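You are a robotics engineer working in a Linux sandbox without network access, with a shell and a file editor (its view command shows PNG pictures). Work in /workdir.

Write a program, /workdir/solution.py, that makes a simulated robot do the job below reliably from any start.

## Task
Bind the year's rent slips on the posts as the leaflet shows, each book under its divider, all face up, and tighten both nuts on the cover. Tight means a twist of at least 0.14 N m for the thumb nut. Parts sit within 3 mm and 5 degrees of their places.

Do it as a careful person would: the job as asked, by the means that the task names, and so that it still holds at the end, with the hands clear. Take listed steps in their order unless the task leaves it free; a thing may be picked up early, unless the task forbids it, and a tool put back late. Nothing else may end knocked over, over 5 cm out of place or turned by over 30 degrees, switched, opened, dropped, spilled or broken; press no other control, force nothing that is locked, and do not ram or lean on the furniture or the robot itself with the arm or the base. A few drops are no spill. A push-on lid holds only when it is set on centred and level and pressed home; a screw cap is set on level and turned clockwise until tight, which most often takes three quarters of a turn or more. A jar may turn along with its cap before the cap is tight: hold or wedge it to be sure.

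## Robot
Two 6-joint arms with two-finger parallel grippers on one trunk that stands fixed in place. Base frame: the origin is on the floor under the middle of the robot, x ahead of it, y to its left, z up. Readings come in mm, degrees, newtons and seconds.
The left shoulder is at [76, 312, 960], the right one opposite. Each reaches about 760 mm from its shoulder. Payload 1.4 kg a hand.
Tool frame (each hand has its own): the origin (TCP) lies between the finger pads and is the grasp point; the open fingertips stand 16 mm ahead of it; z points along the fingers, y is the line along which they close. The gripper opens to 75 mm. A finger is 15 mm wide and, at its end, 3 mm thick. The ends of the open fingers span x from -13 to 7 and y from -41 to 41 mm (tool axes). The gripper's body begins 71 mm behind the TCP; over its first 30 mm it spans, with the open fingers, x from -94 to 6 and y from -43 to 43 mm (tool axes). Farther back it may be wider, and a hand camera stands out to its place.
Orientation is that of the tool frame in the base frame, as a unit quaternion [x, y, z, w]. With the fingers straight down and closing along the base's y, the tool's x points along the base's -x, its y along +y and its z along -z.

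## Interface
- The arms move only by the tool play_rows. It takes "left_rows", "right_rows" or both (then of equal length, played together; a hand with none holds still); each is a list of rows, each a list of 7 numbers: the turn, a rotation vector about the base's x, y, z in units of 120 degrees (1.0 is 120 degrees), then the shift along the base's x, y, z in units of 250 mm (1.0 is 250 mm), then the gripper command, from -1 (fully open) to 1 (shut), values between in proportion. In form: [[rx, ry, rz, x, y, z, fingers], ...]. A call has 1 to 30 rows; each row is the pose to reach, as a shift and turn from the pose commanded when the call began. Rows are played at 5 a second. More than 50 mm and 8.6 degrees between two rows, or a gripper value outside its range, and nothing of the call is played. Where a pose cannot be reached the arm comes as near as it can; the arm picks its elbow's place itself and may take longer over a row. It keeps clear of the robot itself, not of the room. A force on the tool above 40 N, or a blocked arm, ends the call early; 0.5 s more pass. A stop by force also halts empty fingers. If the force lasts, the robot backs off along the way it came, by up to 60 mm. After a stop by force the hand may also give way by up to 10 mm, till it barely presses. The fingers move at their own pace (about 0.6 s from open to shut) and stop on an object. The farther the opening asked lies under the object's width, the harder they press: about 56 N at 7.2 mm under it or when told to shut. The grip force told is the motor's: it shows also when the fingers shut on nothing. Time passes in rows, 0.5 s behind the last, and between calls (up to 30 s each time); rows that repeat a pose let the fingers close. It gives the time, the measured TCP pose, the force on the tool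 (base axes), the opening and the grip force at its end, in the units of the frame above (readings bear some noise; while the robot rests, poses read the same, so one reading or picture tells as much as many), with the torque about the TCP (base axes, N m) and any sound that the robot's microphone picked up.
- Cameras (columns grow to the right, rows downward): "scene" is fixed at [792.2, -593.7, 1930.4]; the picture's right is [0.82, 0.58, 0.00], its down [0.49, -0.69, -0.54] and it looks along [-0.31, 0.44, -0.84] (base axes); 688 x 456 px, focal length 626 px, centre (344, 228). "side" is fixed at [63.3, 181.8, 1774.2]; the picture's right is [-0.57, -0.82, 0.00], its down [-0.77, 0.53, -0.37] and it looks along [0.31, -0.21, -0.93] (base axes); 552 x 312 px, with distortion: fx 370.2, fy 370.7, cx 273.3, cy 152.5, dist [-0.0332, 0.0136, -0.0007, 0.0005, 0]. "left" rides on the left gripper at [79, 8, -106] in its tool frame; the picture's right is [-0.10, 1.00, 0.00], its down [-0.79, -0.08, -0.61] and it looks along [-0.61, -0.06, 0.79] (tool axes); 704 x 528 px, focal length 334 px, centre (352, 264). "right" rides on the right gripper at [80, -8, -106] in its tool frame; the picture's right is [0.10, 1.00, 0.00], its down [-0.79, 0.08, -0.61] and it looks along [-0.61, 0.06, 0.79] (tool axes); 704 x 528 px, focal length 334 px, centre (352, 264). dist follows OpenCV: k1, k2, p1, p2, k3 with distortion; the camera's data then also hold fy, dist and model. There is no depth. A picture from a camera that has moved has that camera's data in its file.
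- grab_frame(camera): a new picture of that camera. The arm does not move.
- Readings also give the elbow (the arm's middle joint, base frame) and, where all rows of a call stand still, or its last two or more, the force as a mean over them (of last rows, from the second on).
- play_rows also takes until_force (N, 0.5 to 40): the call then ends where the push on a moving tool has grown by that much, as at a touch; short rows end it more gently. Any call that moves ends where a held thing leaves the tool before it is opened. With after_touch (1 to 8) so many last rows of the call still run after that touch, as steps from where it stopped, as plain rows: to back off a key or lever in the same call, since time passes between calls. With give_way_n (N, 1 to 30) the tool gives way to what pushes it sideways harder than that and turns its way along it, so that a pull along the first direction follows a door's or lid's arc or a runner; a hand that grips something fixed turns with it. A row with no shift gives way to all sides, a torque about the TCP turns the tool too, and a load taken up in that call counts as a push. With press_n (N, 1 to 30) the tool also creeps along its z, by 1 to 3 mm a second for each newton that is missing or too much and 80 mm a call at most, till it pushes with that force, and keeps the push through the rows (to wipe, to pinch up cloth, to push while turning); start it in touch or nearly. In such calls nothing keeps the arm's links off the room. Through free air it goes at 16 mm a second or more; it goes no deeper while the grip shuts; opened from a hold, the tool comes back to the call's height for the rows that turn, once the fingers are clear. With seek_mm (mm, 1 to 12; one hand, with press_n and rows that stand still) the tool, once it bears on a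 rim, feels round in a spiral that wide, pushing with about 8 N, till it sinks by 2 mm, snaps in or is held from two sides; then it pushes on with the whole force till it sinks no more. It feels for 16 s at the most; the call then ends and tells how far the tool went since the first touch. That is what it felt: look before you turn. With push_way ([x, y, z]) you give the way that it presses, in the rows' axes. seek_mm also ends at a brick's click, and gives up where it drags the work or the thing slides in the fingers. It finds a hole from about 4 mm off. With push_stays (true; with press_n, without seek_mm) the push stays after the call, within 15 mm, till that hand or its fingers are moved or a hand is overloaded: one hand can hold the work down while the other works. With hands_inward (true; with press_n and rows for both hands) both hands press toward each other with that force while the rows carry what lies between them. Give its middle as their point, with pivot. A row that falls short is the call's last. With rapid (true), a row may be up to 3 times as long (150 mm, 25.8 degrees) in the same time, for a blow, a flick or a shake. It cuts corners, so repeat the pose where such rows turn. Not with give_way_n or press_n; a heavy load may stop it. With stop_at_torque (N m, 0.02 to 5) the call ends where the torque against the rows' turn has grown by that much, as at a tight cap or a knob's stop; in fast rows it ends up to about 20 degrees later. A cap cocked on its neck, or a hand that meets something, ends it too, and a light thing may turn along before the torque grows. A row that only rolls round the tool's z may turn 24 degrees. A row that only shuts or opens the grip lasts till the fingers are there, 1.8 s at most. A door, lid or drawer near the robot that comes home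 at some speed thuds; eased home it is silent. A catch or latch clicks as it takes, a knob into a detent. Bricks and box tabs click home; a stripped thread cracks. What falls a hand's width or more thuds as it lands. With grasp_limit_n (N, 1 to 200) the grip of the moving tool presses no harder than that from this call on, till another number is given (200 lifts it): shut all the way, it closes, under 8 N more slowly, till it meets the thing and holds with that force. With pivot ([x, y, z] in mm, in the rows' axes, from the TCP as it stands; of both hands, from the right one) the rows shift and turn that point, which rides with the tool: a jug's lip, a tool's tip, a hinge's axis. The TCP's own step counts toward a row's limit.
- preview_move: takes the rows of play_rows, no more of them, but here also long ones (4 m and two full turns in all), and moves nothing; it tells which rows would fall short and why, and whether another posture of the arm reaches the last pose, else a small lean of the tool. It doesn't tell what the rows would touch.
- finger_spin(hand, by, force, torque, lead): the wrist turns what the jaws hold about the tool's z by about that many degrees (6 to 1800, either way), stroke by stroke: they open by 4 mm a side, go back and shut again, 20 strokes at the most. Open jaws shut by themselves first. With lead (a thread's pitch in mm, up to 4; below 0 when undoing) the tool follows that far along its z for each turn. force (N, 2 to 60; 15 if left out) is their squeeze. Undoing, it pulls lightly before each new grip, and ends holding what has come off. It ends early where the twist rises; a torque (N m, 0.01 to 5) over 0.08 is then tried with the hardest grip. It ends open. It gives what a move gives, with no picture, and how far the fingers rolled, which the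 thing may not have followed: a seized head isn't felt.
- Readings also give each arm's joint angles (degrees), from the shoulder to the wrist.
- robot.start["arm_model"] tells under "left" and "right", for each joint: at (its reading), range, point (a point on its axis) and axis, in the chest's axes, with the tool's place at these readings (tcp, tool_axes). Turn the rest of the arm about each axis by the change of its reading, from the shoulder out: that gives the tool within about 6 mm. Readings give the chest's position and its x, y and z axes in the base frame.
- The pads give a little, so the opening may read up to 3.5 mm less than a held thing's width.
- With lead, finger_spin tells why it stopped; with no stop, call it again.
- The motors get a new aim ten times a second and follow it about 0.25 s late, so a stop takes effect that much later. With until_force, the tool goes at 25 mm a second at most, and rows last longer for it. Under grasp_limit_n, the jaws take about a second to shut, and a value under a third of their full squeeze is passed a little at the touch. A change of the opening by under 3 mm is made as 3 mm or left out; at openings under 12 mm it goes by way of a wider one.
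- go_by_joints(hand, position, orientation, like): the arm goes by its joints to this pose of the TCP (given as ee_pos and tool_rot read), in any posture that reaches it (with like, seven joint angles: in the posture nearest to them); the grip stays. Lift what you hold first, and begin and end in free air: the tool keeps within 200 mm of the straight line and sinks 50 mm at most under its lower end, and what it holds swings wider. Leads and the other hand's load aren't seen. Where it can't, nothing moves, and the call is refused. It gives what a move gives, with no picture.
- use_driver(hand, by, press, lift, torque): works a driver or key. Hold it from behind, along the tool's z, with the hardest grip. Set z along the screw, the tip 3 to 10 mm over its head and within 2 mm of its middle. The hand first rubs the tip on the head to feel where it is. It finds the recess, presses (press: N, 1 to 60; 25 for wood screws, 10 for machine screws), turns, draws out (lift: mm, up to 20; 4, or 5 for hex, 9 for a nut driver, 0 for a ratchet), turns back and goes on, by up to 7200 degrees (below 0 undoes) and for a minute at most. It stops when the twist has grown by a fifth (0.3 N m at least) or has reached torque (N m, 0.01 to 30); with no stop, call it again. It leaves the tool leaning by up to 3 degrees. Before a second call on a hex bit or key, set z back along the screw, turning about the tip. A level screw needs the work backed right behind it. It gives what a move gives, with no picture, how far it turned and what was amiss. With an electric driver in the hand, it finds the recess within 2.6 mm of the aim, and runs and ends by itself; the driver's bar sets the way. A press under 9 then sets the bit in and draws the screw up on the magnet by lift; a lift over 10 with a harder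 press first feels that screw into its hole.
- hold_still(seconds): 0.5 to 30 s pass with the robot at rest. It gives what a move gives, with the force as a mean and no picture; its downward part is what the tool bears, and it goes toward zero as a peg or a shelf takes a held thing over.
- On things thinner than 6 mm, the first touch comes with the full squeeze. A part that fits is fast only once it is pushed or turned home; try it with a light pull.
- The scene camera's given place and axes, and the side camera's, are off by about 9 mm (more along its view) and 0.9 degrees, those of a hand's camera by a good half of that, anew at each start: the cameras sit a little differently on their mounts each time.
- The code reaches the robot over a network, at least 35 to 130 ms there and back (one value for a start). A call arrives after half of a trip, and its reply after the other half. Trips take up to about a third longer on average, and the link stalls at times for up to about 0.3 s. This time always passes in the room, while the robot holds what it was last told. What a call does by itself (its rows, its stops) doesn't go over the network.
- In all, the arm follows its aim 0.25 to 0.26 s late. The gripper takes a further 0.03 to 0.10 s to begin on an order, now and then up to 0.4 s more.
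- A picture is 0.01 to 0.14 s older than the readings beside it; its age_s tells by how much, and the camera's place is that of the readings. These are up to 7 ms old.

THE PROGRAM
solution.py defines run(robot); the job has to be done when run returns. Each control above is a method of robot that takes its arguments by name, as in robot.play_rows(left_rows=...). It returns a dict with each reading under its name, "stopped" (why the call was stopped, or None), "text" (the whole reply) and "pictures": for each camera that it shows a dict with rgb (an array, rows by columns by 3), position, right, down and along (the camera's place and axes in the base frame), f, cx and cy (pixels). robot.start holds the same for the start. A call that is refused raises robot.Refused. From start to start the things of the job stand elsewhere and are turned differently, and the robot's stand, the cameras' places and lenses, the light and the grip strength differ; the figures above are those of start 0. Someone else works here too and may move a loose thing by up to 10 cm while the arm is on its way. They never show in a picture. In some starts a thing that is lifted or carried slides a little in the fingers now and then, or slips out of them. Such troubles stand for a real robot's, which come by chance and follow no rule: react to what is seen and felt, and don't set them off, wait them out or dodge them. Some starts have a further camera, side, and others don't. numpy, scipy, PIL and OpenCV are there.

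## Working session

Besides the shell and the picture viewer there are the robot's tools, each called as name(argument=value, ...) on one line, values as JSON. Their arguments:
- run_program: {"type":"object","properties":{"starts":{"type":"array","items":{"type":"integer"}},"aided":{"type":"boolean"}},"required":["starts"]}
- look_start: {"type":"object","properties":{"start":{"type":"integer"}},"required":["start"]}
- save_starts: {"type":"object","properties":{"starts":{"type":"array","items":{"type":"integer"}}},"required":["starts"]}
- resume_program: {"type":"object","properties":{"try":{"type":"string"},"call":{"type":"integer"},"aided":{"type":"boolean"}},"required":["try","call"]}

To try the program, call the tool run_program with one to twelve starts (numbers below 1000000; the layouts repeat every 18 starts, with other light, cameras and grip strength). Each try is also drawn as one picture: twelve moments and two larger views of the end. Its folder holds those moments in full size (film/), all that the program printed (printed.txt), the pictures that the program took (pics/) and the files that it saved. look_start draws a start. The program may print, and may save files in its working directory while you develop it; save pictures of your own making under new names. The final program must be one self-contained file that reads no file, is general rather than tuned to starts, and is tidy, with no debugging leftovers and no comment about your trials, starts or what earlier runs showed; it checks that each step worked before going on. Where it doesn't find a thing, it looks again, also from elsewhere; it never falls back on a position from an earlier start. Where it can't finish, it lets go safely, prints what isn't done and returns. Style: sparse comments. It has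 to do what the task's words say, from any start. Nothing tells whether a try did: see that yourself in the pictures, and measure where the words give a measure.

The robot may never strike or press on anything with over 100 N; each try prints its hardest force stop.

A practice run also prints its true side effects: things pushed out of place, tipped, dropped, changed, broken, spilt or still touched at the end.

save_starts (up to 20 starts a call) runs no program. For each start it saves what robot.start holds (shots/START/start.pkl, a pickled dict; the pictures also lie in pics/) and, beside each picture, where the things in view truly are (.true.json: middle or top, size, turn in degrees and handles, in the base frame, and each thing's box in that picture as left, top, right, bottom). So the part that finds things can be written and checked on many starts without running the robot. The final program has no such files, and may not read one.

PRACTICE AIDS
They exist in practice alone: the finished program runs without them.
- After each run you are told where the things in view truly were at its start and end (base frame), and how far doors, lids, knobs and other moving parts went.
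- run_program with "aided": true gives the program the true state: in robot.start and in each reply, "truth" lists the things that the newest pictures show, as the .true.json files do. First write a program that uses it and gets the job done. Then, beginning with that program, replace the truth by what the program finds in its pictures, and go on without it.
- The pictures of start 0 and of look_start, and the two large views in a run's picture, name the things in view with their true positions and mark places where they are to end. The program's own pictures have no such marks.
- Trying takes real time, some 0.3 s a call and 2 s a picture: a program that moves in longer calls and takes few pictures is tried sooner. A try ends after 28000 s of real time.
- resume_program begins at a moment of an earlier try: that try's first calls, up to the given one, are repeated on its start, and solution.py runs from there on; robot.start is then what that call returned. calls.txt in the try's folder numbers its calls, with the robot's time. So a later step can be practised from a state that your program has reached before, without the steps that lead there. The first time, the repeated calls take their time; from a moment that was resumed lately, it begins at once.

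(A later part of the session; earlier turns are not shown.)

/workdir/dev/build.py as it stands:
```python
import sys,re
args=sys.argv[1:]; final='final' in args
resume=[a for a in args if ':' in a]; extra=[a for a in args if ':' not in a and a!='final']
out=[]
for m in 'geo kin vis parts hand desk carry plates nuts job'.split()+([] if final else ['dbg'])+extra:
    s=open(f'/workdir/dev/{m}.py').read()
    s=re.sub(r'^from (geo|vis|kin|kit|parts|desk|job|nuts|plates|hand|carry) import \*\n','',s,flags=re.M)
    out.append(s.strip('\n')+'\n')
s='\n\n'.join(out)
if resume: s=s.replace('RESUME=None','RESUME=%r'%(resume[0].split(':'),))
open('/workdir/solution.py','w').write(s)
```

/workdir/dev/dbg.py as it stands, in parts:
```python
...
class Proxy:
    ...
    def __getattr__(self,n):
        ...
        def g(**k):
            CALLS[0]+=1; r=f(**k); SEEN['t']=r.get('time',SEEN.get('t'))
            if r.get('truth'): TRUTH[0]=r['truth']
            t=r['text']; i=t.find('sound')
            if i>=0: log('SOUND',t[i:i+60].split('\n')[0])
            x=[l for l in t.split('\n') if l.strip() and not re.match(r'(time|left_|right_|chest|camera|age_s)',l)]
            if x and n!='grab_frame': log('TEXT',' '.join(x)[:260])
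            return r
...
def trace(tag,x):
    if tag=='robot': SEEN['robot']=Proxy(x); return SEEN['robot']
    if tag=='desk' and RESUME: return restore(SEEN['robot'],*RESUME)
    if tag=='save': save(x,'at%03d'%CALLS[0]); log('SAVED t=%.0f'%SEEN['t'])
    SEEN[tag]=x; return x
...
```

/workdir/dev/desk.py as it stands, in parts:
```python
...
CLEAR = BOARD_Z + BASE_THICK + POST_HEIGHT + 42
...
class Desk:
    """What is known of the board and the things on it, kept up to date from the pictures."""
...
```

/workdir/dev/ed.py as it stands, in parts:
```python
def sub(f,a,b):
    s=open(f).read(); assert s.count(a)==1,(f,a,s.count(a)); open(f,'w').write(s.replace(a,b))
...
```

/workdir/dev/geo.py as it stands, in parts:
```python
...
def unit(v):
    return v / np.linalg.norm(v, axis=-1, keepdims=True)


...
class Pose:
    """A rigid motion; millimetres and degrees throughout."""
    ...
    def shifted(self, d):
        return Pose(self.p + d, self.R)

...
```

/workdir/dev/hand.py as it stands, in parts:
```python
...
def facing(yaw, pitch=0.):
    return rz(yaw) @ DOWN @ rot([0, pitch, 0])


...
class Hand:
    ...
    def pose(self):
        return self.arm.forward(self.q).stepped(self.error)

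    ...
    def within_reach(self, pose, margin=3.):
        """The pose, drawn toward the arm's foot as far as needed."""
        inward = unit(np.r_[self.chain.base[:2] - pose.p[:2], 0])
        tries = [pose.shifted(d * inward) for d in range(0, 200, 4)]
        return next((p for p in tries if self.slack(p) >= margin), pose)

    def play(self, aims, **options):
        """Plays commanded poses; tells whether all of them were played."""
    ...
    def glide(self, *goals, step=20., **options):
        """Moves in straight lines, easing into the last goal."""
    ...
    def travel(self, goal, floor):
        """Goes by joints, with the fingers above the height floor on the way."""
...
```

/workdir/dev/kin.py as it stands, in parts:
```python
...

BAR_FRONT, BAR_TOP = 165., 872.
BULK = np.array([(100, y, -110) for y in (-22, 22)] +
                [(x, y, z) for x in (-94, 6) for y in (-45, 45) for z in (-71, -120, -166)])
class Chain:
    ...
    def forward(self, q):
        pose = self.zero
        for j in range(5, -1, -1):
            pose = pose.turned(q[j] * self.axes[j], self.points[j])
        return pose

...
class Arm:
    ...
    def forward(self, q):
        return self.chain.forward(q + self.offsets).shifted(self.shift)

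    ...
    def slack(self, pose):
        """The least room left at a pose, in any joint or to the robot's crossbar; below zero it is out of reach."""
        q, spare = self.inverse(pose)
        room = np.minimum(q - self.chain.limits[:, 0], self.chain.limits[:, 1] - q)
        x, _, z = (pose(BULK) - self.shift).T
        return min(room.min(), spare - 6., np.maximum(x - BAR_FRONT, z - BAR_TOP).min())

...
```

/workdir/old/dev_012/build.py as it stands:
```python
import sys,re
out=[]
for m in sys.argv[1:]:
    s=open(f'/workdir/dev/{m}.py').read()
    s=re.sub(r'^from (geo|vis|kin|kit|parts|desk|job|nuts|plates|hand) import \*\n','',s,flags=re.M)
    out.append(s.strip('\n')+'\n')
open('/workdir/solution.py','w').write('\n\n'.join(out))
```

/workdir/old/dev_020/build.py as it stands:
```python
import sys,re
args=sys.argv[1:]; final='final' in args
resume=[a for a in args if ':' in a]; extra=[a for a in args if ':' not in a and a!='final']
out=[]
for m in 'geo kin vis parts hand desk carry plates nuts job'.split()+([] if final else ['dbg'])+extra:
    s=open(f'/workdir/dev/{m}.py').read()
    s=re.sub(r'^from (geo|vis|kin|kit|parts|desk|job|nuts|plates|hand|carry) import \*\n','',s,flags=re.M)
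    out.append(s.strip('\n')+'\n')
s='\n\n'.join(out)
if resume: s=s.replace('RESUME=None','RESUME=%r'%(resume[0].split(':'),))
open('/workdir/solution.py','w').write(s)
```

```bash
cd /workdir/dev; cat vis.py; cat e11.py; cat ../runs/022_start5/prev.txt | cut -c1-220 | head -100
```

```text
from geo import *

WOOD = np.array([205., 165., 112.])
FLAT = np.array([1., 1., 0, 0, 0, .4])

# hue, saturation and value ranges once the picture is balanced on the board's wood
SHADES = {
    'yellow': (39, 62, .52, 1.01, .40, 9),
    'green': (90, 160, .35, 1.01, .10, 9),
    'blue': (203, 238, .33, 1.01, .12, 9),
    'red': (-18, 14, .42, 1.01, .18, 9),
    'dark': (-61, 301, 0, .42, 0, .50),
    'wood': (22, 40, .28, .64, .30, 9),
    'paper': (-61, 301, 0, .30, .66, 9),
    'brass': (24, 62, .62, 1.01, .10, 9),
    'finger': (-61, 301, 0, .55, 0, .40),
    'rib': (10, 42, .3, 1.01, .05, 9),
    'bore': (-61, 301, 0, 1.01, 0, 9),
}
# shades that are told by being darker than their surroundings: by what share, within how many pixels
DARKER = {'rib': (.82, 45), 'bore': (.7, 21)}


class View:
    """A picture, balanced on the wood, with its lens and the pose that the robot gives for it."""

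    def __init__(self, pic, gain=None):
        self.given = Pose(pic['position'], Rot.from_matrix(np.c_[pic['right'], pic['down'], pic['along']]).as_matrix())
        self.f = np.array([pic['f'], pic.get('fy', pic['f'])], float)
        self.c = np.array([pic['cx'], pic['cy']], float) - .5
        self.dist = pic.get('dist')
        raw = np.asarray(pic['rgb'], np.float32)
        self.h, self.w = raw.shape[:2]
        few = np.ascontiguousarray(raw[::3, ::3])
        H, S, V = cv2.split(cv2.cvtColor(few / 255, cv2.COLOR_RGB2HSV))
        wood = (H > 25) & (H < 41) & (S > .3) & (S < .57) & (V > .35)
        if gain is None or wood.mean() > .08:
            gain = WOOD / np.median(few[wood], 0) if wood.sum() > 50 else np.ones(3)
        self.gain = gain
        self.img = raw * gain.astype(np.float32)
        H, self.S, self.V = cv2.split(cv2.cvtColor(cv2.GaussianBlur(self.img, (0, 0), .6) / 255, cv2.COLOR_RGB2HSV))
        self.H = (H + 60) % 360 - 60
        self.hidden = np.zeros((self.h, self.w), np.float32)
        self.masks = {}

    def mask(self, shade):
        if shade not in self.masks:
            h0, h1, s0, s1, v0, v1 = SHADES[shade]
            m = (self.H > h0) & (self.H < h1) & (self.S >= s0) & (self.S < s1) & (self.V >= v0) & (self.V < v1)
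            if shade in DARKER:
                share, size = DARKER[shade]
                m &= self.V < share * cv2.morphologyEx(self.V, cv2.MORPH_CLOSE, np.ones((size, size)))
            if shade == 'brass':
                m |= (self.H > 44) & (self.H < 70) & (self.S > .25) & (self.V > .8)
            self.masks[shade] = m.astype(np.float32)
        return self.masks[shade]

    def pixel(self, P):
        """Pixels of points given in the camera's frame."""
        x = P[..., :2] / np.maximum(P[..., 2:], 1.)
        if self.dist is not None:
            k1, k2, _, _, k3 = self.dist
            r2 = np.minimum((x * x).sum(-1, keepdims=True), 2.)
            x = x * (1 + r2 * (k1 + r2 * (k2 + r2 * k3)))
        return x * self.f + self.c

    def ray(self, uv):
        x = (np.asarray(uv, float) - self.c) / self.f
        return np.concatenate([x, np.ones_like(x[..., :1])], -1)

    def at(self, img, uv, outside=0.):
        uv = np.asarray(uv, np.float32)
        if not uv.size:
            return np.zeros(uv.shape[:-1] + img.shape[2:])
        flat = uv.reshape(len(uv), -1, 2)
        got = cv2.remap(img, flat, None, cv2.INTER_LINEAR, borderValue=(outside,) * 3)
        return got.reshape(uv.shape[:-1] + img.shape[2:])

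    def free(self, uv):
        return self.at(self.hidden, uv, 1.) < .01

    def hide(self, P, margin):
        """Marks the hull of points in the camera's frame as hidden."""
        hull = cv2.convexHull(np.clip(self.pixel(P), -3000, 3000).round().astype(np.int32))
        cv2.fillConvexPoly(self.hidden, hull, 1.)
        if margin:
            cv2.polylines(self.hidden, [hull], True, 1., 2 * margin)


class Edges:
    """Points on the border of a face of one shade, with the border's direction and outward normal."""

    def __init__(self, shade, P, T, N, drop=0.):
        self.shade, self.P, self.T, self.N = shade, P, T, N
        self.drop = np.broadcast_to(drop, len(P))

    @classmethod
    def line(cls, shade, a, b, drop=0., z=0., step=3., trim=1.5):
        a, b = np.r_[a, z], np.r_[b, z]
        t, length = unit(b - a), norm(b - a)
        s = np.linspace(trim, length - trim, max(2, int(length / step)))
        return cls(shade, a + s[:, None] * t, np.tile(t, (len(s), 1)), np.tile(np.cross(t, UP), (len(s), 1)), drop)

    @classmethod
    def box(cls, shade, x0, x1, y0, y1, drop=0., z=0., step=3.):
        c = [(x0, y0), (x1, y0), (x1, y1), (x0, y1)]
        return [cls.line(shade, c[i], c[(i + 1) % 4], drop, z, step) for i in range(4)]

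    @classmethod
    def ring(cls, shade, radius, n, z=0.):
        a = np.arange(n) * 2 * np.pi / n
        N = np.c_[np.cos(a), np.sin(a), 0 * a]
        return cls(shade, radius * N + z * UP, np.cross(UP, N), N)


class Body:
    """A thing's look: its edges, points inside its faces, and boxes that hide what lies behind it."""

    def __init__(self, edges, boxes=(), looks=()):
        self.shades = np.concatenate([[e.shade] * len(e.P) for e in edges])
        self.P, self.T, self.N, self.drop = (np.concatenate([getattr(e, k) for e in edges])
                                             for k in ('P', 'T', 'N', 'drop'))
        self.boxes, self.looks = np.array(boxes, float).reshape(-1, 2, 3), looks

    def outline(self, eye):
        """The edges as seen from eye: a side of the face's own shade moves its edge to the bottom."""
        sight = unit(eye - self.P)
        P = self.P - np.outer(self.drop * ((sight * self.N).sum(1) > 0), UP)
        steep = np.abs(sight[:, 2]) > .25
        return Edges(self.shades[steep], P[steep], self.T[steep], self.N[steep])

    def covers(self, eye, P, margin=1.2, before=.995):
        d = P - eye
        d = np.where(np.abs(d) < 1e-9, 1e-9, d)
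        hit = np.zeros(len(P), bool)
        for low, high in self.boxes:
            a, b = (low - [margin, margin, 0] - eye) / d, (high + [margin, margin, 0] - eye) / d
            near, far = np.minimum(a, b).max(1), np.maximum(a, b).min(1)
            hit |= (near < far) & (far > 0) & (near < before)
        return hit


class Thing:
    """A body at a pose that is known to about give millimetres; ways scales that along and about x, y, z."""

    def __init__(self, name, body, pose=None, give=8., ways=FLAT):
        self.name, self.body, self.pose, self.give, self.ways = name, body, pose, give, ways


class Sight:
    """The edge points of some bodies that a camera at a given pose should see."""

    def __init__(self, view, cam, bodies, poses, blockers=()):
        seen = [body.outline(pose.inv(cam.p)) for body, pose in zip(bodies, poses)]
        P = np.concatenate([pose(e.P) for e, pose in zip(seen, poses)])
        owner = np.concatenate([np.full(len(e.P), i) for i, e in enumerate(seen)])
        Q = cam.inv(P)
        ok = (Q[:, 2] > 20) & view.free(view.pixel(Q))
        for i, (body, pose) in enumerate([*zip(bodies, poses), *((t.body, t.pose) for t in blockers)]):
            if len(body.boxes):
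                ok[ok] = ~body.covers(pose.inv(cam.p), pose.inv(P[ok])) | (owner[ok] == i)
        self.T = np.concatenate([e.T @ pose.R.T for e, pose in zip(seen, poses)])[ok]
        self.N = np.concatenate([e.N @ pose.R.T for e, pose in zip(seen, poses)])[ok]
        self.shades = np.concatenate([e.shade for e in seen])[ok]
        self.view, self.P, self.owner = view, P[ok], owner[ok]

    def search(self, cam, reach):
        """Looks across each edge for the end of its shade; gives the spots, the normals and which were found."""
        view, to_cam = self.view, cam.inv
        uv = view.pixel(to_cam(self.P))
        t = unit(view.pixel(to_cam(self.P + .2 * self.T)) - uv + 1e-9)
        n = np.c_[t[:, 1], -t[:, 0]]
        n *= np.where((n * (view.pixel(to_cam(self.P + .2 * self.N)) - uv)).sum(1) < 0, -1, 1)[:, None]
        s = np.arange(-reach - 4, reach + 4.1, .5)
        line = uv[:, None] + s[None, :, None] * n[:, None]
        member = np.zeros(line.shape[:2], np.float32)
        for shade in set(self.shades):
            k = self.shades == shade
            member[k] = view.at(view.mask(shade), line[k])
        run = np.cumsum(member, 1)
        i = np.arange(8, len(s) - 8)
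        step = (2 * run[:, i] - run[:, i - 6] - run[:, i + 6]) / 6 - member[:, i] / 6
        if reach <= 3:
            step = np.maximum(step, .6 * (run[:, i - 2] - run[:, i - 6]) / 4 * (np.abs(s[i]) < .1))
        step = step * (view.at(view.hidden, line[:, i], 1.) < .01)
        best = (step - .25 * np.abs(s[i]) / reach).argmax(1)
        rows = np.arange(len(uv))
        found = step[rows, best] > .5
        colour = sum(view.at(view.img, line + k * t[:, None]) for k in (-1, 0, 1)) / 3
        slope = np.zeros(line.shape[:2])
        slope[:, 1:-1] = np.linalg.norm(colour[:, 2:] - colour[:, :-2], axis=2)
        near = i[best][:, None] + np.arange(-3, 4)
        peak = near[rows, (slope[rows[:, None], near] * np.array([.6, .8, .95, 1, .95, .8, .6])).argmax(1)]
        near = peak[:, None] + np.arange(-2, 3)
        w = slope[rows[:, None], near]
        w = np.maximum(w - .5 * w.max(1, keepdims=True), 0) + 1e-6
        spot = uv + n * ((w * s[near]).sum(1) / w.sum(1))[:, None]
        return spot, n, found & (slope[rows, peak] > 6)


class Fit:
    """Fits a camera and things to the edges in a picture.

    spread, and each row of give, tell how far the camera and that thing may be off along and about x, y, z.
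    """

    def __init__(self, view, cam, things, give=0., spread=0., blockers=(), reaches=(14, 7, 3, 2)):
        lever = Pose([0, 0, 150.])
        first = [t.pose for t in things] + [cam @ lever]
        sigma = np.zeros((len(first), 6))
        sigma[:-1], sigma[-1] = give, spread
        x = np.zeros_like(sigma)
        poses, self.cam, doubt = first, cam, sigma
        self.good, self.owner, self.points = np.zeros(0, bool), np.zeros(0, int), np.zeros((0, 3))
        for reach in reaches:
            sight = Sight(view, self.cam, [t.body for t in things], poses[:-1], blockers)
            if len(sight.P) < 8:
                break
            spot, n, found = sight.search(self.cam, reach)
            own, rows = sight.owner, np.arange(len(spot))
            origin, turn = np.array([p.p for p in poses]), np.array([p.R for p in poses])
            local = np.einsum('nji,nj->ni', turn[own], sight.P - origin[own])
            for scale in [*np.geomspace(reach + 1, max(reach / 2.5, 1.), 4), None]:
                origin, turn = np.array([p.p for p in poses]), np.array([p.R for p in poses])
                P = origin[own] + np.einsum('nij,nj->ni', turn[own], local)
                Q = self.cam.inv(P)
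                miss = ((view.pixel(Q) - spot) * n).sum(1)
                if scale is None:
                    break
                nf = n * view.f / Q[:, 2:]
                pull = np.c_[nf, -(nf * Q[:, :2]).sum(1) / Q[:, 2]] @ self.cam.R.T
                J = np.zeros((len(P), *sigma.shape))
                J[rows, own] = np.c_[pull, np.radians(np.cross(P - origin[own], pull))]
                J[:, -1] = -np.c_[pull, np.radians(np.cross(P - origin[-1], pull))]
                J = (J * sigma).reshape(len(P), -1)
                w = found * np.maximum(1 - (miss / scale) ** 2, 0) ** 2 / (.5 * scale) ** 2
                cover = np.linalg.inv(J.T @ (J * w[:, None]) + np.eye(x.size))
                x -= (cover @ (J.T @ (w * miss) + x.ravel())).reshape(x.shape)
                poses = [p.stepped(d) for p, d in zip(first, x * sigma)]
                self.cam = poses[-1] @ lever.inv
            doubt = np.sqrt(np.diag(cover)).reshape(x.shape) * sigma
            self.good, self.owner, self.points = found & (np.abs(miss) < 1.), own, P
        self.things, self.poses, self.doubts = things, dict(zip(things, poses)), dict(zip(things, doubt))
        self.doubt = doubt[-1]
        self.count = int(self.good.sum())
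        self.share = self.count / max(len(self.good), 1)

    def support(self, thing):
        """How many of a thing's edge points were found, and what share of those in sight that is."""
        hits = self.good[self.owner == self.things.index(thing)]
        return int(hits.sum()), hits.sum() / max(len(hits), 1)


def sweep(view, cam, things, span):
    """Pans and tilts the camera by up to span degrees to where the things' faces best match their shades."""
    grid = np.arange(-span, span + .1, .75)
    turns = np.array([(a, b, 0) for a in grid for b in grid])
    Rs = Rot.from_rotvec(turns, degrees=True).as_matrix()
    score = np.zeros(len(turns))
    for thing in things:
        for shade, P, weight in thing.body.looks:
            Q = cam.inv(thing.pose(P))
            Q = Q[Q[:, 2] > 20]
            if len(Q):
                uv = view.pixel(Q @ Rs)
                score += weight * ((view.at(view.mask(shade), uv) - .5) * view.free(uv)).sum(1) / len(P)
    return Pose(cam.p, cam.R @ Rs[(score - .0003 * (turns ** 2).sum(1)).argmax()])
def run(robot):
    robot = trace('robot', robot)
    desk = trace('desk', Desk(robot))
    desk.survey()
    for hand in desk.hands: log(hand.arm.offsets,hand.arm.shift)
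    c=desk.binder.pose([-195,-2,-19.5])
    f=open('prev.txt','w')
    for hand in desk.hands:
        desk.use(hand); hand.travel(Pose(c+[70,0,130],facing(hand.heading(c))),CLEAR); desk.observe(hand)
        for yaw in range(-180,180,30):
            for pitch in (-42,-20,0,20,30,38):
                pose=tips_at(c,facing(yaw,pitch)); q,spare=hand.arm.inverse(pose)
                if np.minimum(q-hand.chain.limits[:,0],hand.chain.limits[:,1]-q).min()<2: continue
                rows=[]
                for p in (pose.shifted(60*UP),pose):
                    a=hand.chain.forward(hand.joints(p)); s=hand.aim.step_to(a); rows.append([*map(float,s[3:]/120),*map(float,s[:3]/250),0.])
                try: t=robot._r.preview_move(**{hand.name+'_rows':rows})['text']
                except robot.Refused as e: t='REF '+str(e)
                x,_,z=(pose(BULK)-hand.arm.shift).T
                print(hand.name,yaw,pitch,'%.0f'%np.maximum(x-BAR_FRONT,z-BAR_TOP).min(),q.round(),t.replace('\n',' '),file=f)
    f.close()
left -180 0 -27 [  71.   42.  103.   32.   89. -111.] left hand would fall short: row 1, 2 (row 1: the arm would meet the robot's body; short by 12.0 mm and 16.0 degrees; no clear posture reaches the last pose from here)
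left -180 20 -50 [  80.   43.  110.   20.  109. -103.] left hand would fall short: row 1, 2 (row 1: the arm would meet the robot's body; short by 44.0 mm and 55.0 degrees; no clear posture reaches the last pose from here
left -180 30 -69 [  84.   45.  111.   16.  119. -100.] left hand would fall short: row 1, 2 (row 1: the arm would meet the robot's body; short by 54.0 mm and 65.0 degrees; no clear posture reaches the last pose from here
left -180 38 -90 [ 86.  49. 111.  14. 127. -97.] left hand would fall short: row 1, 2 (row 1: the arm would meet the robot's body; short by 57.0 mm and 68.0 degrees; no clear posture reaches the last pose from here)
left -150 -42 35 [  52.   48.   94.   41.   48. -103.] every row is in reach
left -150 -20 -6 [ 62.  43.  98.  34.  69. -90.] left hand would fall short: row 2 (row 2: the arm would meet the robot's body; short by 40.0 mm and 0.0 degrees; no clear posture reaches the last pose from here; it does 
left -150 0 -36 [ 71.  45.  96.  35.  89. -81.] left hand would fall short: row 1, 2 (row 1: the arm would meet the robot's body; short by 16.0 mm and 16.0 degrees; no clear posture reaches the last pose from here)
left -150 20 -57 [ 79.  53.  88.  42. 108. -72.] left hand would fall short: row 1, 2 (row 1: the arm would meet the robot's body; short by 40.0 mm and 37.0 degrees; no clear posture reaches the last pose from here)
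left -150 30 -69 [ 82.  59.  81.  48. 117. -67.] left hand would fall short: row 1, 2 (row 1: the arm would meet the robot's body; short by 46.0 mm and 42.0 degrees; no clear posture reaches the last pose from here)
left -150 38 -90 [ 85.  65.  75.  54. 123. -62.] left hand would fall short: row 1, 2 (row 1: the arm would meet the robot's body; short by 49.0 mm and 45.0 degrees; no clear posture reaches the last pose from here)
left -120 -42 23 [ 53.  37. 118.   2.  51. -62.] every row is in reach
left -120 -20 -1 [ 63.  40. 106.  20.  72. -58.] left hand would fall short: row 2 (row 2: the arm would meet the robot's body; short by 45.0 mm and 0.0 degrees; no clear posture reaches the last pose from here; it does 
left -120 0 -18 [ 70.  49.  88.  39.  89. -52.] left hand would fall short: row 1, 2 (row 1: the arm would meet the robot's body; short by 10.0 mm and 7.0 degrees; no clear posture reaches the last pose from here; it doe
left -120 20 -39 [ 76.  65.  64.  62. 103. -45.] left hand would fall short: row 1, 2 (row 1: the arm would meet the robot's body; short by 28.0 mm and 18.0 degrees; no clear posture reaches the last pose from here)
left -120 30 -46 [ 78.  77.  45.  77. 109. -41.] left hand would fall short: row 1, 2 (row 1: the arm would meet the robot's body; short by 31.0 mm and 20.0 degrees; no clear posture reaches the last pose from here)
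left -90 -42 23 [ 58.  32. 133. -26.  68. -27.] every row is in reach
left -90 -20 23 [ 64.  37. 110.  10.  80. -27.] every row is in reach
left -90 0 23 [ 68.  52.  83.  41.  89. -25.] every row is in reach
left -90 20 23 [ 70.  76.  41.  78.  96. -21.] every row is in reach
left -60 -42 -30 [ 66.  31. 137. -34.  93.   3.] left hand would fall short: row 1, 2 (row 1: the arm would meet the robot's body; short by 9.0 mm and 4.0 degrees; no clear posture reaches the last pose from here; it doe
left -60 -20 -20 [  65.   37.  112.    8.   91.    3.] left hand would fall short: row 2 (row 2: the arm would meet the robot's body; short by 53.0 mm and 0.0 degrees; no clear posture reaches the last pose from here; it
left -60 0 -1 [ 65.  53.  82.  42.  89.   2.] every row is in reach
left -60 20 23 [ 64.  82.  30.  84.  88.   2.] left hand would fall short: row 1 (row 1: joint 4 at its end (1 is at the shoulder); short by 10.0 mm and 2.0 degrees; another posture of the arm reaches the last pose)
left -30 -42 -80 [ 74.  33. 130. -20. 117.  33.] left hand would fall short: row 1, 2 (row 1: the arm would meet the robot's body; short by 21.0 mm and 11.0 degrees; no clear posture reaches the last pose from here)
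left -30 -20 -55 [  67.   38.  109.   13.  101.   33.] left hand would fall short: row 2 (row 2: the arm would meet the robot's body; short by 43.0 mm and 0.0 degrees; no clear posture reaches the last pose from here; it
left -30 0 -15 [ 62.  51.  85.  41.  89.  29.] left hand would fall short: row 2 (row 2: the arm would meet the robot's body; short by 9.0 mm and 0.0 degrees; no clear posture reaches the last pose from here; it does wit
left -30 20 13 [ 58.  73.  48.  74.  80.  24.] every row is in reach
left 0 -42 -90 [  77.   40.  112.   13.  130.   71.] left hand would fall short: row 1, 2 (row 1: the arm would meet the robot's body; short by 22.0 mm and 16.0 degrees; no clear posture reaches the last pose from here)
left 0 -20 -55 [  68.   41.  104.   24.  108.   64.] left hand would fall short: row 2 (row 2: the arm would meet the robot's body; short by 39.0 mm and 0.0 degrees; no clear posture reaches the last pose from here; it d
left 0 0 -15 [ 60.  48.  91.  38.  89.  57.] left hand would fall short: row 2 (row 2: the arm would meet the robot's body; short by 5.0 mm and 0.0 degrees; no clear posture reaches the last pose from here; it does with 
left 0 20 17 [ 53.  61.  71.  56.  73.  49.] every row is in reach
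left 0 30 44 [ 51.  71.  58.  68.  67.  44.] every row is in reach
left 0 38 66 [ 49.  80.  43.  81.  62.  40.] left hand would fall short: row 1 (row 1: joint 4 at its end (1 is at the shoulder); short by 39.0 mm and 36.0 degrees; another posture of the arm reaches the last pose)
left 30 -42 -80 [  77.   53.   86.   52.  129.  110.] left hand would fall short: row 1, 2 (row 1: the arm would meet the robot's body; short by 22.0 mm and 23.0 degrees; no clear posture reaches the last pose from here)
left 30 -20 -55 [  68.   45.   96.   39.  109.   96.] left hand would fall short: row 2 (row 2: the arm would meet the robot's body; short by 35.0 mm and 0.0 degrees; no clear posture reaches the last pose from here; it 
left 30 0 -15 [ 59.  44.  98.  34.  89.  86.] every row is in reach
left 30 20 13 [ 50.  50.  95.  36.  70.  77.] every row is in reach
left 30 30 36 [ 47.  54.  91.  39.  60.  72.] every row is in reach
left 30 38 56 [ 45.  59.  87.  43.  53.  68.] every row is in reach
left 60 20 23 [  51.   40.  116.   14.   71.  110.] every row is in reach
left 60 30 37 [  47.   42.  119.    6.   61.  107.] every row is in reach
left 60 38 48 [  44.   45.  120.    1.   53.  105.] every row is in reach
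right -180 20 -50 [  74.   28.  142.    3.  111. -105.] right hand would fall short: row 1, 2 (row 1: the arm would meet the robot's body; short by 42.0 mm and 61.0 degrees; no clear posture reaches the last pose from he
right -180 30 -69 [  80.   32.  144.   -3.  121. -100.] right hand would fall short: row 1, 2 (row 1: the arm would meet the robot's body; short by 46.0 mm and 65.0 degrees; no clear posture reaches the last pose from he
right -180 38 -89 [ 84.  37. 143.  -7. 129. -96.] right hand would fall short: row 1, 2 (row 1: the arm would meet the robot's body; short by 48.0 mm and 68.0 degrees; no clear posture reaches the last pose from here)
right -60 0 -0 [  46.   27.  132.   20.   92.  108.] every row is in reach
right -60 20 24 [  34.   31.  136.   11.   72.   96.] every row is in reach
right -60 30 38 [  29.   35.  135.    9.   62.   90.] every row is in reach
right -60 38 49 [  25.   40.  133.    9.   54.   85.] every row is in reach
right -30 -42 -79 [  71.   34.  124.   31.  133.  107.] right hand would fall short: row 1, 2 (row 1: the arm would meet the robot's body; short by 23.0 mm and 22.0 degrees; no clear posture reaches the last pose from he
right -30 -20 -54 [  58.   27.  129.   22.  112.   90.] right hand would fall short: row 2 (row 2: the arm would meet the robot's body; short by 44.0 mm and 0.0 degrees; no clear posture reaches the last pose from here; 
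right -30 0 -15 [  46.   30.  126.   22.   92.   78.] right hand would fall short: row 2 (row 2: the arm would meet the robot's body; short by 9.0 mm and 0.0 degrees; no clear posture reaches the last pose from here; it 
right -30 20 14 [  36.   39.  118.   30.   73.   66.] every row is in reach
right -30 30 37 [  32.   45.  112.   36.   65.   60.] every row is in reach
right -30 38 56 [  29.   51.  107.   42.   60.   55.] every row is in reach
right 0 -42 -89 [ 71.  24. 144.  -7. 131.  67.] right hand would fall short: row 1, 2 (row 1: the arm would meet the robot's body; short by 22.0 mm and 16.0 degrees; no clear posture reaches the last pose from here)
right 0 -20 -54 [  58.   24.  135.    9.  108.   58.] right hand would fall short: row 2 (row 2: the arm would meet the robot's body; short by 45.0 mm and 0.0 degrees; no clear posture reaches the last pose from here; it
right 0 0 -15 [  48.   33.  121.   25.   92.   50.] right hand would fall short: row 2 (row 2: the arm would meet the robot's body; short by 10.0 mm and 0.0 degrees; no clear posture reaches the last pose from here; it d
right 0 20 18 [  41.   47.  103.   45.   79.   41.] every row is in reach
right 0 30 45 [ 39.  55.  93.  55.  73.  37.] every row is in reach
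right 0 38 67 [ 37.  62.  84.  65.  70.  33.] every row is in reach
right 30 -42 -79 [ 64.  22. 159. -39. 113.  28.] right hand would fall short: row 1, 2 (row 1: the arm would meet the robot's body; short by 21.0 mm and 11.0 degrees; no clear posture reaches the last pose from here; it 
right 30 -20 -54 [ 56.  22. 139.  -1. 100.  27.] right hand would fall short: row 2 (row 2: the arm would meet the robot's body; short by 46.0 mm and 0.0 degrees; no clear posture reaches the last pose from here; it does
right 30 0 -15 [  51.   35.  117.   27.   92.   23.] right hand would fall short: row 2 (row 2: the arm would meet the robot's body; short by 10.0 mm and 0.0 degrees; no clear posture reaches the last pose from here; it 
right 30 20 14 [ 48.  52.  93.  53.  86.  19.] every row is in reach
right 30 30 37 [ 47.  62.  79.  67.  83.  17.] every row is in reach
right 30 38 56 [ 46.  70.  66.  79.  82.  15.] every row is in reach
right 60 -42 -29 [ 52.  22. 162. -47.  86.  -4.] right hand would fall short: row 1, 2 (row 1: the arm would meet the robot's body; short by 16.0 mm and 8.0 degrees; no clear posture reaches the last pose from here; it d
right 60 -20 -19 [ 54.  22. 140.  -3.  90.  -4.] right hand would fall short: row 2 (row 2: the arm would meet the robot's body; short by 34.0 mm and 0.0 degrees; no clear posture reaches the last pose from here; it does
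right 60 0 -0 [ 55.  35. 116.  27.  92.  -3.] every row is in reach
right 60 20 24 [56. 53. 90. 56. 93. -2.] every row is in reach
right 60 30 38 [56. 63. 75. 70. 94. -1.] every row is in reach
right 60 38 49 [56. 73. 61. 82. 94. -1.] every row is in reach
right 90 -42 24 [ 41.  22. 154. -28.  61. -38.] every row is in reach
right 90 -20 24 [ 52.  23. 138.   2.  79. -34.] every row is in reach
right 90 0 24 [ 59.  34. 118.  26.  92. -29.] every row is in reach
right 90 20 24 [ 63.  50.  96.  51. 100. -23.] every row is in reach
right 90 30 24 [ 65.  59.  83.  64. 104. -20.] every row is in reach
right 90 38 24 [ 66.  68.  72.  74. 106. -17.] every row is in reach
right 120 -42 23 [ 37.  27. 137.   8.  50. -79.] every row is in reach
right 120 -20 0 [ 51.  25. 133.  13.  73. -66.] right hand would fall short: row 2 (row 2: the arm would meet the robot's body; short by 43.0 mm and 0.0 degrees; no clear posture reaches the last pose from here; it does 
right 120 0 -18 [ 62.  32. 123.  24.  92. -56.] right hand would fall short: row 1, 2 (row 1: the arm would meet the robot's body; short by 10.0 mm and 8.0 degrees; no clear posture reaches the last pose from here; it do
right 120 20 -38 [ 70.  44. 108.  40. 107. -46.] right hand would fall short: row 1, 2 (row 1: the arm would meet the robot's body; short by 20.0 mm and 16.0 degrees; no clear posture reaches the last pose from here; it 
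right 120 30 -45 [ 73.  51. 100.  49. 113. -41.] right hand would fall short: row 1, 2 (row 1: the arm would meet the robot's body; short by 22.0 mm and 17.0 degrees; no clear posture reaches the last pose from here; it 
right 120 38 -53 [ 75.  58.  92.  57. 118. -36.] right hand would fall short: row 1, 2 (row 1: the arm would meet the robot's body; short by 22.0 mm and 19.0 degrees; no clear posture reaches the last pose from here; it 
right 150 -20 -5 [ 50.  29. 126.  27.  72. -98.] right hand would fall short: row 2 (row 2: the arm would meet the robot's body; short by 40.0 mm and 0.0 degrees; no clear posture reaches the last pose from here; it does
right 150 0 -36 [ 63.  29. 129.  21.  92. -85.] right hand would fall short: row 1, 2 (row 1: the arm would meet the robot's body; short by 15.0 mm and 17.0 degrees; no clear posture reaches the last pose from here; it d
right 150 20 -56 [ 74.  36. 125.  23. 111. -73.] right hand would fall short: row 1, 2 (row 1: the arm would meet the robot's body; short by 34.0 mm and 39.0 degrees; no clear posture reaches the last pose from here)
right 150 30 -69 [ 79.  41. 121.  27. 120. -67.] right hand would fall short: row 1, 2 (row 1: the arm would meet the robot's body; short by 37.0 mm and 41.0 degrees; no clear posture reaches the last pose from here)
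right 150 38 -89 [ 82.  47. 117.  31. 127. -61.] right hand would fall short: row 1, 2 (row 1: the arm would meet the robot's body; short by 39.0 mm and 43.0 degrees; no clear posture reaches the last pose from here)
```

```bash
cd /workdir; ls runs/021_start5 | head -20; grep -v ' see ' runs/021_start5/log.txt | sed -n '/^43[0-9]/,$p' | cut -c1-200 | head -60; sed -n 440,470p runs/021_start5/calls.txt | cut -c1-250; grep TEXT runs/022_start5/log.txt | head -5
```

```text
at052.pkl
at108.pkl
at134.pkl
at159.pkl
at187.pkl
at236.pkl
at272.pkl
at294.pkl
at323.pkl
at438.pkl
calls.txt
d005.jpg
d006.jpg
d010.jpg
d011.jpg
d013.jpg
d015.jpg
d017.jpg
d020.jpg
d022.jpg
430 turn 112.32 19.60 [-0.01, -0.02, 0.14] [3.6, 2.1, 0.4]
431 turn 108.63 19.40 [0.06, -0.01, 0.27] [4.1, 1.7, 0.9]
432 turn 105.26 19.40 [-0.03, 0.18, 0.39] [7.7, 4.1, -0.3]
433 turn 101.97 19.40 [0.07, 0.07, 0.3] [4.6, 1.7, -0.6]
434 turn 99.17 19.40 [-0.02, 0.1, 0.32] [1.5, 0.2, -1.3]
435 turn 95.96 19.40 [0.0, 0.0, 0.37] [3.8, 2.2, -0.4]
436 turn 93.18 19.60 [0.04, 0.1, 0.41] [4.5, 0.5, -0.2]
438 SAVED t=667
439 AIM [ 0.4  0.8  0.6 -0.8  0.7  1.2]
441 inspect nut 70.0 [-195.8   -4.2   -5.8][-132.8  113.3    9.1] 172.11
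441 shift 147.44 right [255.7 -79.  758.1][ -72.6 -125.7  -25. ] [ 438.6 -222.2  745. ] 100.00
443 over nut (16 0.23) [ 0.  0.  0.]
444 locate nut 0.68 [249. -68. 757.]
448 locate nut 0.71 [264. -80. 757.]
450 inspect nut 70.0 [-198.7   -1.1  -11.9][-176.   -19.3   -6.5] 174.91
450 shift 149.04 right [247.5 -57.6 752.1][ 105.4 -105.4   36.3] [ 438.6 -222.2  745. ] 100.00
452 over nut (55 0.79) [-2.3  0.3  0. ]
454 over nut (59 0.84) [-1.4  0.6  0. ]
456 pick nut [ 2.2  0.4] 22.50 False (65 0.93)
458 pick nut [ 0.6 -0.9] 27.33 False (58 0.83)
460 pick nut [ 1.   0.7] 30.25 False (63 0.89)
462 pick nut [ 2.4  2.3] 29.74 False (49 0.70)
463 STOP time: 722.6

464 pick nut [ 0.7  2.2] 39.65 False (50 0.71)
466 STOP time: 725.6

468 locate nut 0.82 [ 387. -191.  757.]
471 AIM [-0.7 -0.8 -0.6  1.6 -0.5  0.1]
473 AIM [ 0.1 -1.7  3.3 -1.5 -0.9  0.8]
477 locate nut 0.71 [264. -80. 757.]
479 inspect nut 70.0 [-198.5   -1.5  -12.1][-176.1  -10.1  -10.1] 172.62
479 shift 148.73 right [245.8 -58.2 751.9][115.4 -96.9  39.7] [ 438.6 -222.2  745. ] 100.00
480 STOP time: 752.5

481 over nut (40 0.62) [-2.6 -0.1  0. ]
482 STOP time: 753.6

483 over nut (39 0.59) [-2.4 -0.   0. ]
485 pick nut [ 1.8 -0.7] 5.67 False (37 0.53)
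487 pick nut [-0.6 -0.9] 6.26 False (52 0.74)
488 STOP time: 762.9

489 pick nut [ 0.9 -0.1] 15.87 False (61 0.87)
490 STOP time: 764.3

491 pick nut [ 3.7  2.6] 23.61 False (64 0.91)
492 STOP time: 765.4

493 pick nut [ 3.7  2.5] 26.40 False (64 0.91)
494 STOP time: 766.3

495 STOP time: 767.1

497 locate nut 0.74 [249. -65. 757.]
500 AIM [-0.9  0.7  0.4 -0.1 -0.9 -1.3]
502 locate nut 0.69 [264. -80. 757.]
504 inspect nut 70.0 [-199.4   -1.5  -10.2][-173.8  -18.8   -9.4] 172.13
504 shift 147.59 right [254.  -74.  755.3][ -49.  -134.7  -16.9] [ 438.6 -222.2  745. ] 100.00
506 over nut (39 0.56) [-0.6 -0.7  0. ]
440 670.7 s go_by_joints
441 670.7 s grab_frame
442 679.3 s play_rows
443 679.3 s grab_frame
444 679.5 s grab_frame
445 682.4 s play_rows
446 682.4 s grab_frame
447 686.3 s play_rows
448 686.4 s grab_frame
449 690.2 s play_rows
450 690.3 s grab_frame
451 696.5 s play_rows
452 696.6 s grab_frame
453 698.4 s play_rows
454 698.5 s grab_frame
455 700.7 s play_rows
456 700.7 s grab_frame
457 704.8 s play_rows
458 704.8 s grab_frame
459 709.8 s play_rows
460 709.9 s grab_frame
461 715.9 s play_rows
462 716.0 s grab_frame
463 722.6 s play_rows
464 722.6 s grab_frame
465 724.7 s play_rows
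466 725.6 s play_rows
467 725.6 s grab_frame
468 725.9 s grab_frame
469 729.0 s play_rows
470 729.0 s grab_frame
1 TEXT left joints allow a turn about the tool's z of: [80.0, -160.0]
2 TEXT right joints allow a turn about the tool's z of: [160.0, -80.0]
4 TEXT right joints allow a turn about the tool's z of: [180.0, -60.0]
7 TEXT right joints allow a turn about the tool's z of: [160.0, -90.0]
8 TEXT left joints allow a turn about the tool's z of: [70.0, -160.0]
```

```bash
cd /workdir; grep -n -A6 '^463 STOP' runs/021_start5/log.txt | cut -c1-300; grep -h -A3 'STOP' runs/0[12]*/log.txt | grep -v '^[0-9]* \(see\|turn\|take\|pick\|z\|over\) ' | cut -c1-160 | sed 's/^[0-9]* //; s/[0-9.-]\+/N/g' | sort | uniq -c | sort -rn | head -20; cat runs/021_start5/printed.txt | head -30
```

```text
408:463 STOP time: 722.6
409-
410-464   see n=163 sh=0.63 err=[ 12.1 -10.6  11.7][-0.8  6.3  0.1] 
411-464 pick nut [ 0.7  2.2] 39.65 False (50 0.71)
412-466 STOP time: 725.6
413-
414-467   see n=107 sh=0.26 err=[ 12.1 -10.6  11.7][-0.8  6.3  0.1] 
     53 STOP time: N
     53 
     23 N
      8   see n=N sh=N err=[ N   N   N][ N N N] 
      6   see n=N sh=N err=[ N   N   N][ N N  N] 
      3 N N N left N
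      3   see n=N sh=N err=[N N  N][N  N  N] 
      3   see n=N sh=N err=[ N N  N][N  N  N] 
      3   see n=N sh=N err=[ N  N  N][ N N N] 
      2   see n=N sh=N err=[N N N][N  N N] 
      2   see n=N sh=N err=[N N  N][ N  N N] 
      1   see n=N sh=N err=[N N N][N  N  N] 
      1   see n=N sh=N err=[N N N][ N  N  N] 
      1   see n=N sh=N err=[N N  N][N N N] 
      1   see n=N sh=N err=[N N  N][N  N  N ] 
      1   see n=N sh=N err=[N N  N][N   N  N] 
      1   see n=N sh=N err=[N N  N][ N  N  N] 
      1   see n=N sh=N err=[N N  N][ N   N N] 
      1   see n=N sh=N err=[N N   N][N  N N] 
      1   see n=N sh=N err=[N  N N ][N  N N] 
Trying again: the fingers did not get round the nut.
Trying again: the fingers did not get round the nut.
Trying again: the fingers did not get round the nut.
Trying again: the fingers did not get round the nut.
Trying again: the fingers did not get round the nut.
Trying again: the fingers did not get round the nut.
Stopped: a step kept failing. Not done: tightening 2 of the nuts.
```

```bash
cd /workdir/dev; cat ed.py; cat > e12.py <<'E'
def run(robot):
    robot = trace('robot', robot)
    desk = trace('desk', Desk(robot))
    hand=desk.hands[0]
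    f=open('prev.txt','w')
    hand.travel(Pose([230,100,900],facing(0,-20)),CLEAR)
    for z in (860,820,790):
        hand.glide(Pose([230,100,z],facing(0,-20)),step=5)
        print(z,hand.read.p,hand.aim.p,repr(hand.reply['stopped']),hand.reply['text'],file=f)
    hand.glide(Pose([300,100,900],facing(0,-20)),step=10)
    print(hand.read.p,hand.aim.p,repr(hand.reply['stopped']),hand.reply['text'],file=f)
    hand.play([hand.aim.shifted([30*i,0,0]) for i in range(1,20)])
    print(hand.read.p,hand.aim.p,repr(hand.reply['stopped']),hand.reply['text'],file=f)
    f.close()
E
python3 - <<'E'
import re
s=open('/workdir/dev/dbg.py').read()
s=s.replace("not re.match(r'(time|left_|right_|chest|camera|age_s)',l)]","not re.match(r'(time|left_|right_|chest|camera|age_s|(left|right) joints allow)',l)]")
open('/workdir/dev/dbg.py','w').write(s)
E
python3 build.py e12
```

```text
def sub(f,a,b):
    s=open(f).read(); assert s.count(a)==1,(f,a,s.count(a)); open(f,'w').write(s.replace(a,b))
def between(f,a,b,new):
    s=open(f).read(); assert s.count(a)==1,(f,a,s.count(a)); i=s.index(a); j=s.index(b,i) if b else len(s); open(f,'w').write(s[:i]+new+s[j:])
```

run_program(starts=[0])

```text
start 0: the program ran to its end; ended at 17 s after 6 calls; force stops 0; side effects: none; picture: runs/023_start0/film.png
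truly, at the start (base frame, mm): yellow slip book middle [537.0, 275.0, 757.0], turned -88.0 degrees; yellow divider middle [321.0, -200.0, 754.0], turned -91.0 degrees; green slip book middle [321.0, 119.0, 757.0], turned -92.0 degrees; green divider middle [537.0, -200.0, 754.0], turned -88.0 degrees; blue slip book middle [321.0, -39.0, 757.0], turned -89.0 degrees; blue divider middle [429.0, 270.0, 754.0], turned -92.0 degrees; red slip book middle [429.0, -195.0, 757.0], turned -91.0 degrees; red divider middle [321.0, 270.0, 754.0], turned -89.0 degrees; binder cover middle [541.0, 110.0, 755.0], turned -90.0 degrees; thumb nut middle [571.0, -93.0, 751.0], turned -5.0 degrees; thumb nut middle [391.0, -60.0, 751.0], turned 53.0 degrees
truly, at the end (base frame, mm): yellow slip book middle [537.0, 275.0, 757.0], turned -88.0 degrees; yellow divider middle [321.0, -200.0, 754.0], turned -91.0 degrees; green slip book middle [321.0, 119.0, 757.0], turned -92.0 degrees; green divider middle [537.0, -200.0, 754.0], turned -88.0 degrees; blue slip book middle [321.0, -39.0, 757.0], turned -89.0 degrees; blue divider middle [429.0, 270.0, 754.0], turned -92.0 degrees; red slip book middle [429.0, -195.0, 757.0], turned -91.0 degrees; red divider middle [321.0, 270.0, 754.0], turned -89.0 degrees; binder cover middle [541.0, 110.0, 755.0], turned -90.0 degrees; thumb nut middle [571.0, -93.0, 751.0], turned -5.0 degrees; thumb nut middle [391.0, -60.0, 751.0], turned 53.0 degrees; post binder middle [437.0, 40.0, 777.0], turned -90.0 degrees; rent binder leaflet middle [725.0, -51.0, 863.0], turned -86.0 degrees; binder work board middle [429.0, 40.0, 741.0], turned -90.0 degrees
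```

```bash
cd /workdir; cut -c1-330 runs/023_start0/prev.txt | grep -v '^left_\|^right_\|^chest'
```

```text
860 [ 228.5  100.9  856.7] [ 226.8  101.5  854.2] None time: 6.4
left joints allow a turn about the tool's z of: [100.0, -60.0]
820 [ 229.6  101.6  817.7] [ 227.4  103.8  814.4] None time: 9.0
left joints allow a turn about the tool's z of: [40.0, -40.0]
790 [ 228.3  101.7  793.6] [ 228.3  101.7  793.6] None time: 10.9
left hand out of reach, approached as far as the arm can: row 6 (row 6: the arm would meet the robot's body; short by 4.0 mm and 0.0 degrees)
left joints allow a turn about the tool's z of: [30.0, -30.0]
[ 297.5  102.7  896. ] [ 300.8  100.1  899.4] None time: 14.5
left joints allow a turn about the tool's z of: [170.0, -80.0]
[ 561.2   99.9  904.4] [ 561.2   99.9  904.4] None time: 16.9
left hand out of reach, approached as far as the arm can: row 9 (row 9: the arm can't take that pose from this posture; short by 6.0 mm and 0.0 degrees)
left joints allow a turn about the tool's z of: [0.0, -10.0]
```

```bash
cd /workdir/dev; python3 - <<'E'
from ed import *
sub('kin.py',"BAR_FRONT, BAR_TOP = 165., 872.","BAR_FRONT, BAR_TOP = 168., 870.")
sub('kin.py',"x, _, z = (pose(BULK) - self.shift).T","x, _, z = np.r_[pose(BULK) - self.shift, self.chain.forward(q)(BULK)].T")
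sub('hand.py','''        """The pose, drawn toward the arm's foot as far as needed."""
        inward = unit(np.r_[self.chain.base[:2] - pose.p[:2], 0])
        tries = [pose.shifted(d * inward) for d in range(0, 200, 4)]
''','''        """The pose, drawn toward the arm's foot or away from the crossbar as far as needed."""
        inward = unit(np.r_[self.chain.base[:2] - pose.p[:2], 0])
        tries = (pose.shifted(d * way) for d in range(0, 200, 4) for way in (inward, np.array([1., 0, 0])))
''')
E
cat t27.py t28.py; python3 -m timeit -n 200 -s "
import pickle,sys; sys.path.insert(0,'/workdir/dev')
from hand import *
st=pickle.load(open('/workdir/shots/0/start.pkl','rb')); a=Arm(Chain(st,'left')); p=Pose([400,0,800],DOWN)" "a.slack(p)"
```

```text
from ld import *
import time
class R: pass
def mk(s):
    r=R(); r.start=pickle.load(open(f'/workdir/shots/{s}/start.pkl','rb'))
    d=Desk(r); T=json.load(open(f'/workdir/shots/{s}/pics/000_scene.true.json')); T=T['things'] if isinstance(T,dict) else T
    v=View(r.start['pictures']['scene'])
    cen={0:(437,40),1:(537,40),3:(487,-110),4:(487,-10),5:(437,-60),7:(437,-110),8:(487,-60),9:(437,-160),14:(487,40),17:(437,40)}[s]
    d.binder.pose=Pose([*cen,751]); d.board.pose=d.binder.pose@Pose([-8,0,-6])
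    for p,xy in zip(d.plates,[(108,235),(-108,-235),(-108,79),(108,-235),(-108,-79),(0,235),(0,-235),(-108,235),(112,70)]):
        p.pose=d.board.pose@Pose([*xy,8+p.thick]); d.rests.append(Thing('rest',rest_body(),p.pose.shifted(-p.thick*UP),4.))
    for n,t in zip(d.nuts,[t for t in T if 'nut' in t['name']]):
        Rn=rot([0,-t['tilt'],0]); n.pose=Pose(np.array(t['centre'])+Rn@[0,0,6],Rn)
    return d
S.log=lambda *a:print('  ',*['%.1f'%x if isinstance(x,float) else x for x in a])
def stack(d,p): p.pose=seat_pose(d,p); d.stack.append(p)
if __name__=='__main__':
  def fpick(desk,hand,thing,grasp): hand.held=squared(thing,grasp).inv; desk.working=hand; return True
  def fput(desk,hand,spot):
    n=desk.nuts[0]; t=spot.tilt; ax=spot.R[:,2]; h=unit(np.cross(UP,ax)+1e-9); new=0 if t<60 else 90 if t<114 else 180
    Rn=rot(h*(new-t))@spot.R; n.pose=resting(n,np.r_[spot(n.middle)[:2],745],Rn); print('   put',spot.p,t,'slack',hand.slack(spot@hand.held.inv),'low',spot(n.corners)[:,2].min())
  S.pick=fpick; S.put_down=fput
  for s in (5,8,17):
    d=mk(s); [stack(d,p) for p in d.plates]; n=d.nuts[0]; print(s,n.pose.p,n.pose.tilt)
    for k in range(5):
        t=time.time()
        if n.pose.tilt<1:
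            c=plan_nut(d,n,entry_pose(d,n)@Pose(HOLES[0])); print('  direct',c[0],c[1].name,'%.1fs'%(time.time()-t)); break
        shift_nut(d,n); print('   %.1fs'%(time.time()-t))
from t27 import *
S.log=lambda *a:0
for s in (1,3,4,5,7,8,9,14,0):
    d=mk(s); out=[]; t=time.time()
    for p in d.plates:
        for k in range(3):
            h,g,spot=plan_plate(d,p); d.working=h
            pitch=np.degrees(np.arcsin(g.R[2,0])); skew=np.degrees(np.arcsin(g.R[1,1])); lean=np.degrees(np.arcsin(g.R[2,1]))
            out.append('%s%d'%(h.name[0],round(pitch))+('s%d'%round(skew) if abs(skew)>2 else '')+('l%d'%round(abs(lean)) if abs(lean)>1 else '')+('>(%d,%d)'%tuple(spot.p[:2]-d.board.pose.p[:2]) if spot else ' '))
            if spot is None: break
            p.pose=spot
        stack(d,p)
    print(s,''.join(out),'%.0fs'%(time.time()-t))Traceback (most recent call last):
  File "<frozen runpy>", line 203, in _run_module_as_main
  File "<frozen runpy>", line 88, in _run_code
    sys.exit(main())
             ~~~~^^
    t = Timer(stmt, setup, timer)
    code = compile(src, dummy_src_name, "exec")
  File "<timeit-src>", line 5
SyntaxError: import * only allowed at module level
```

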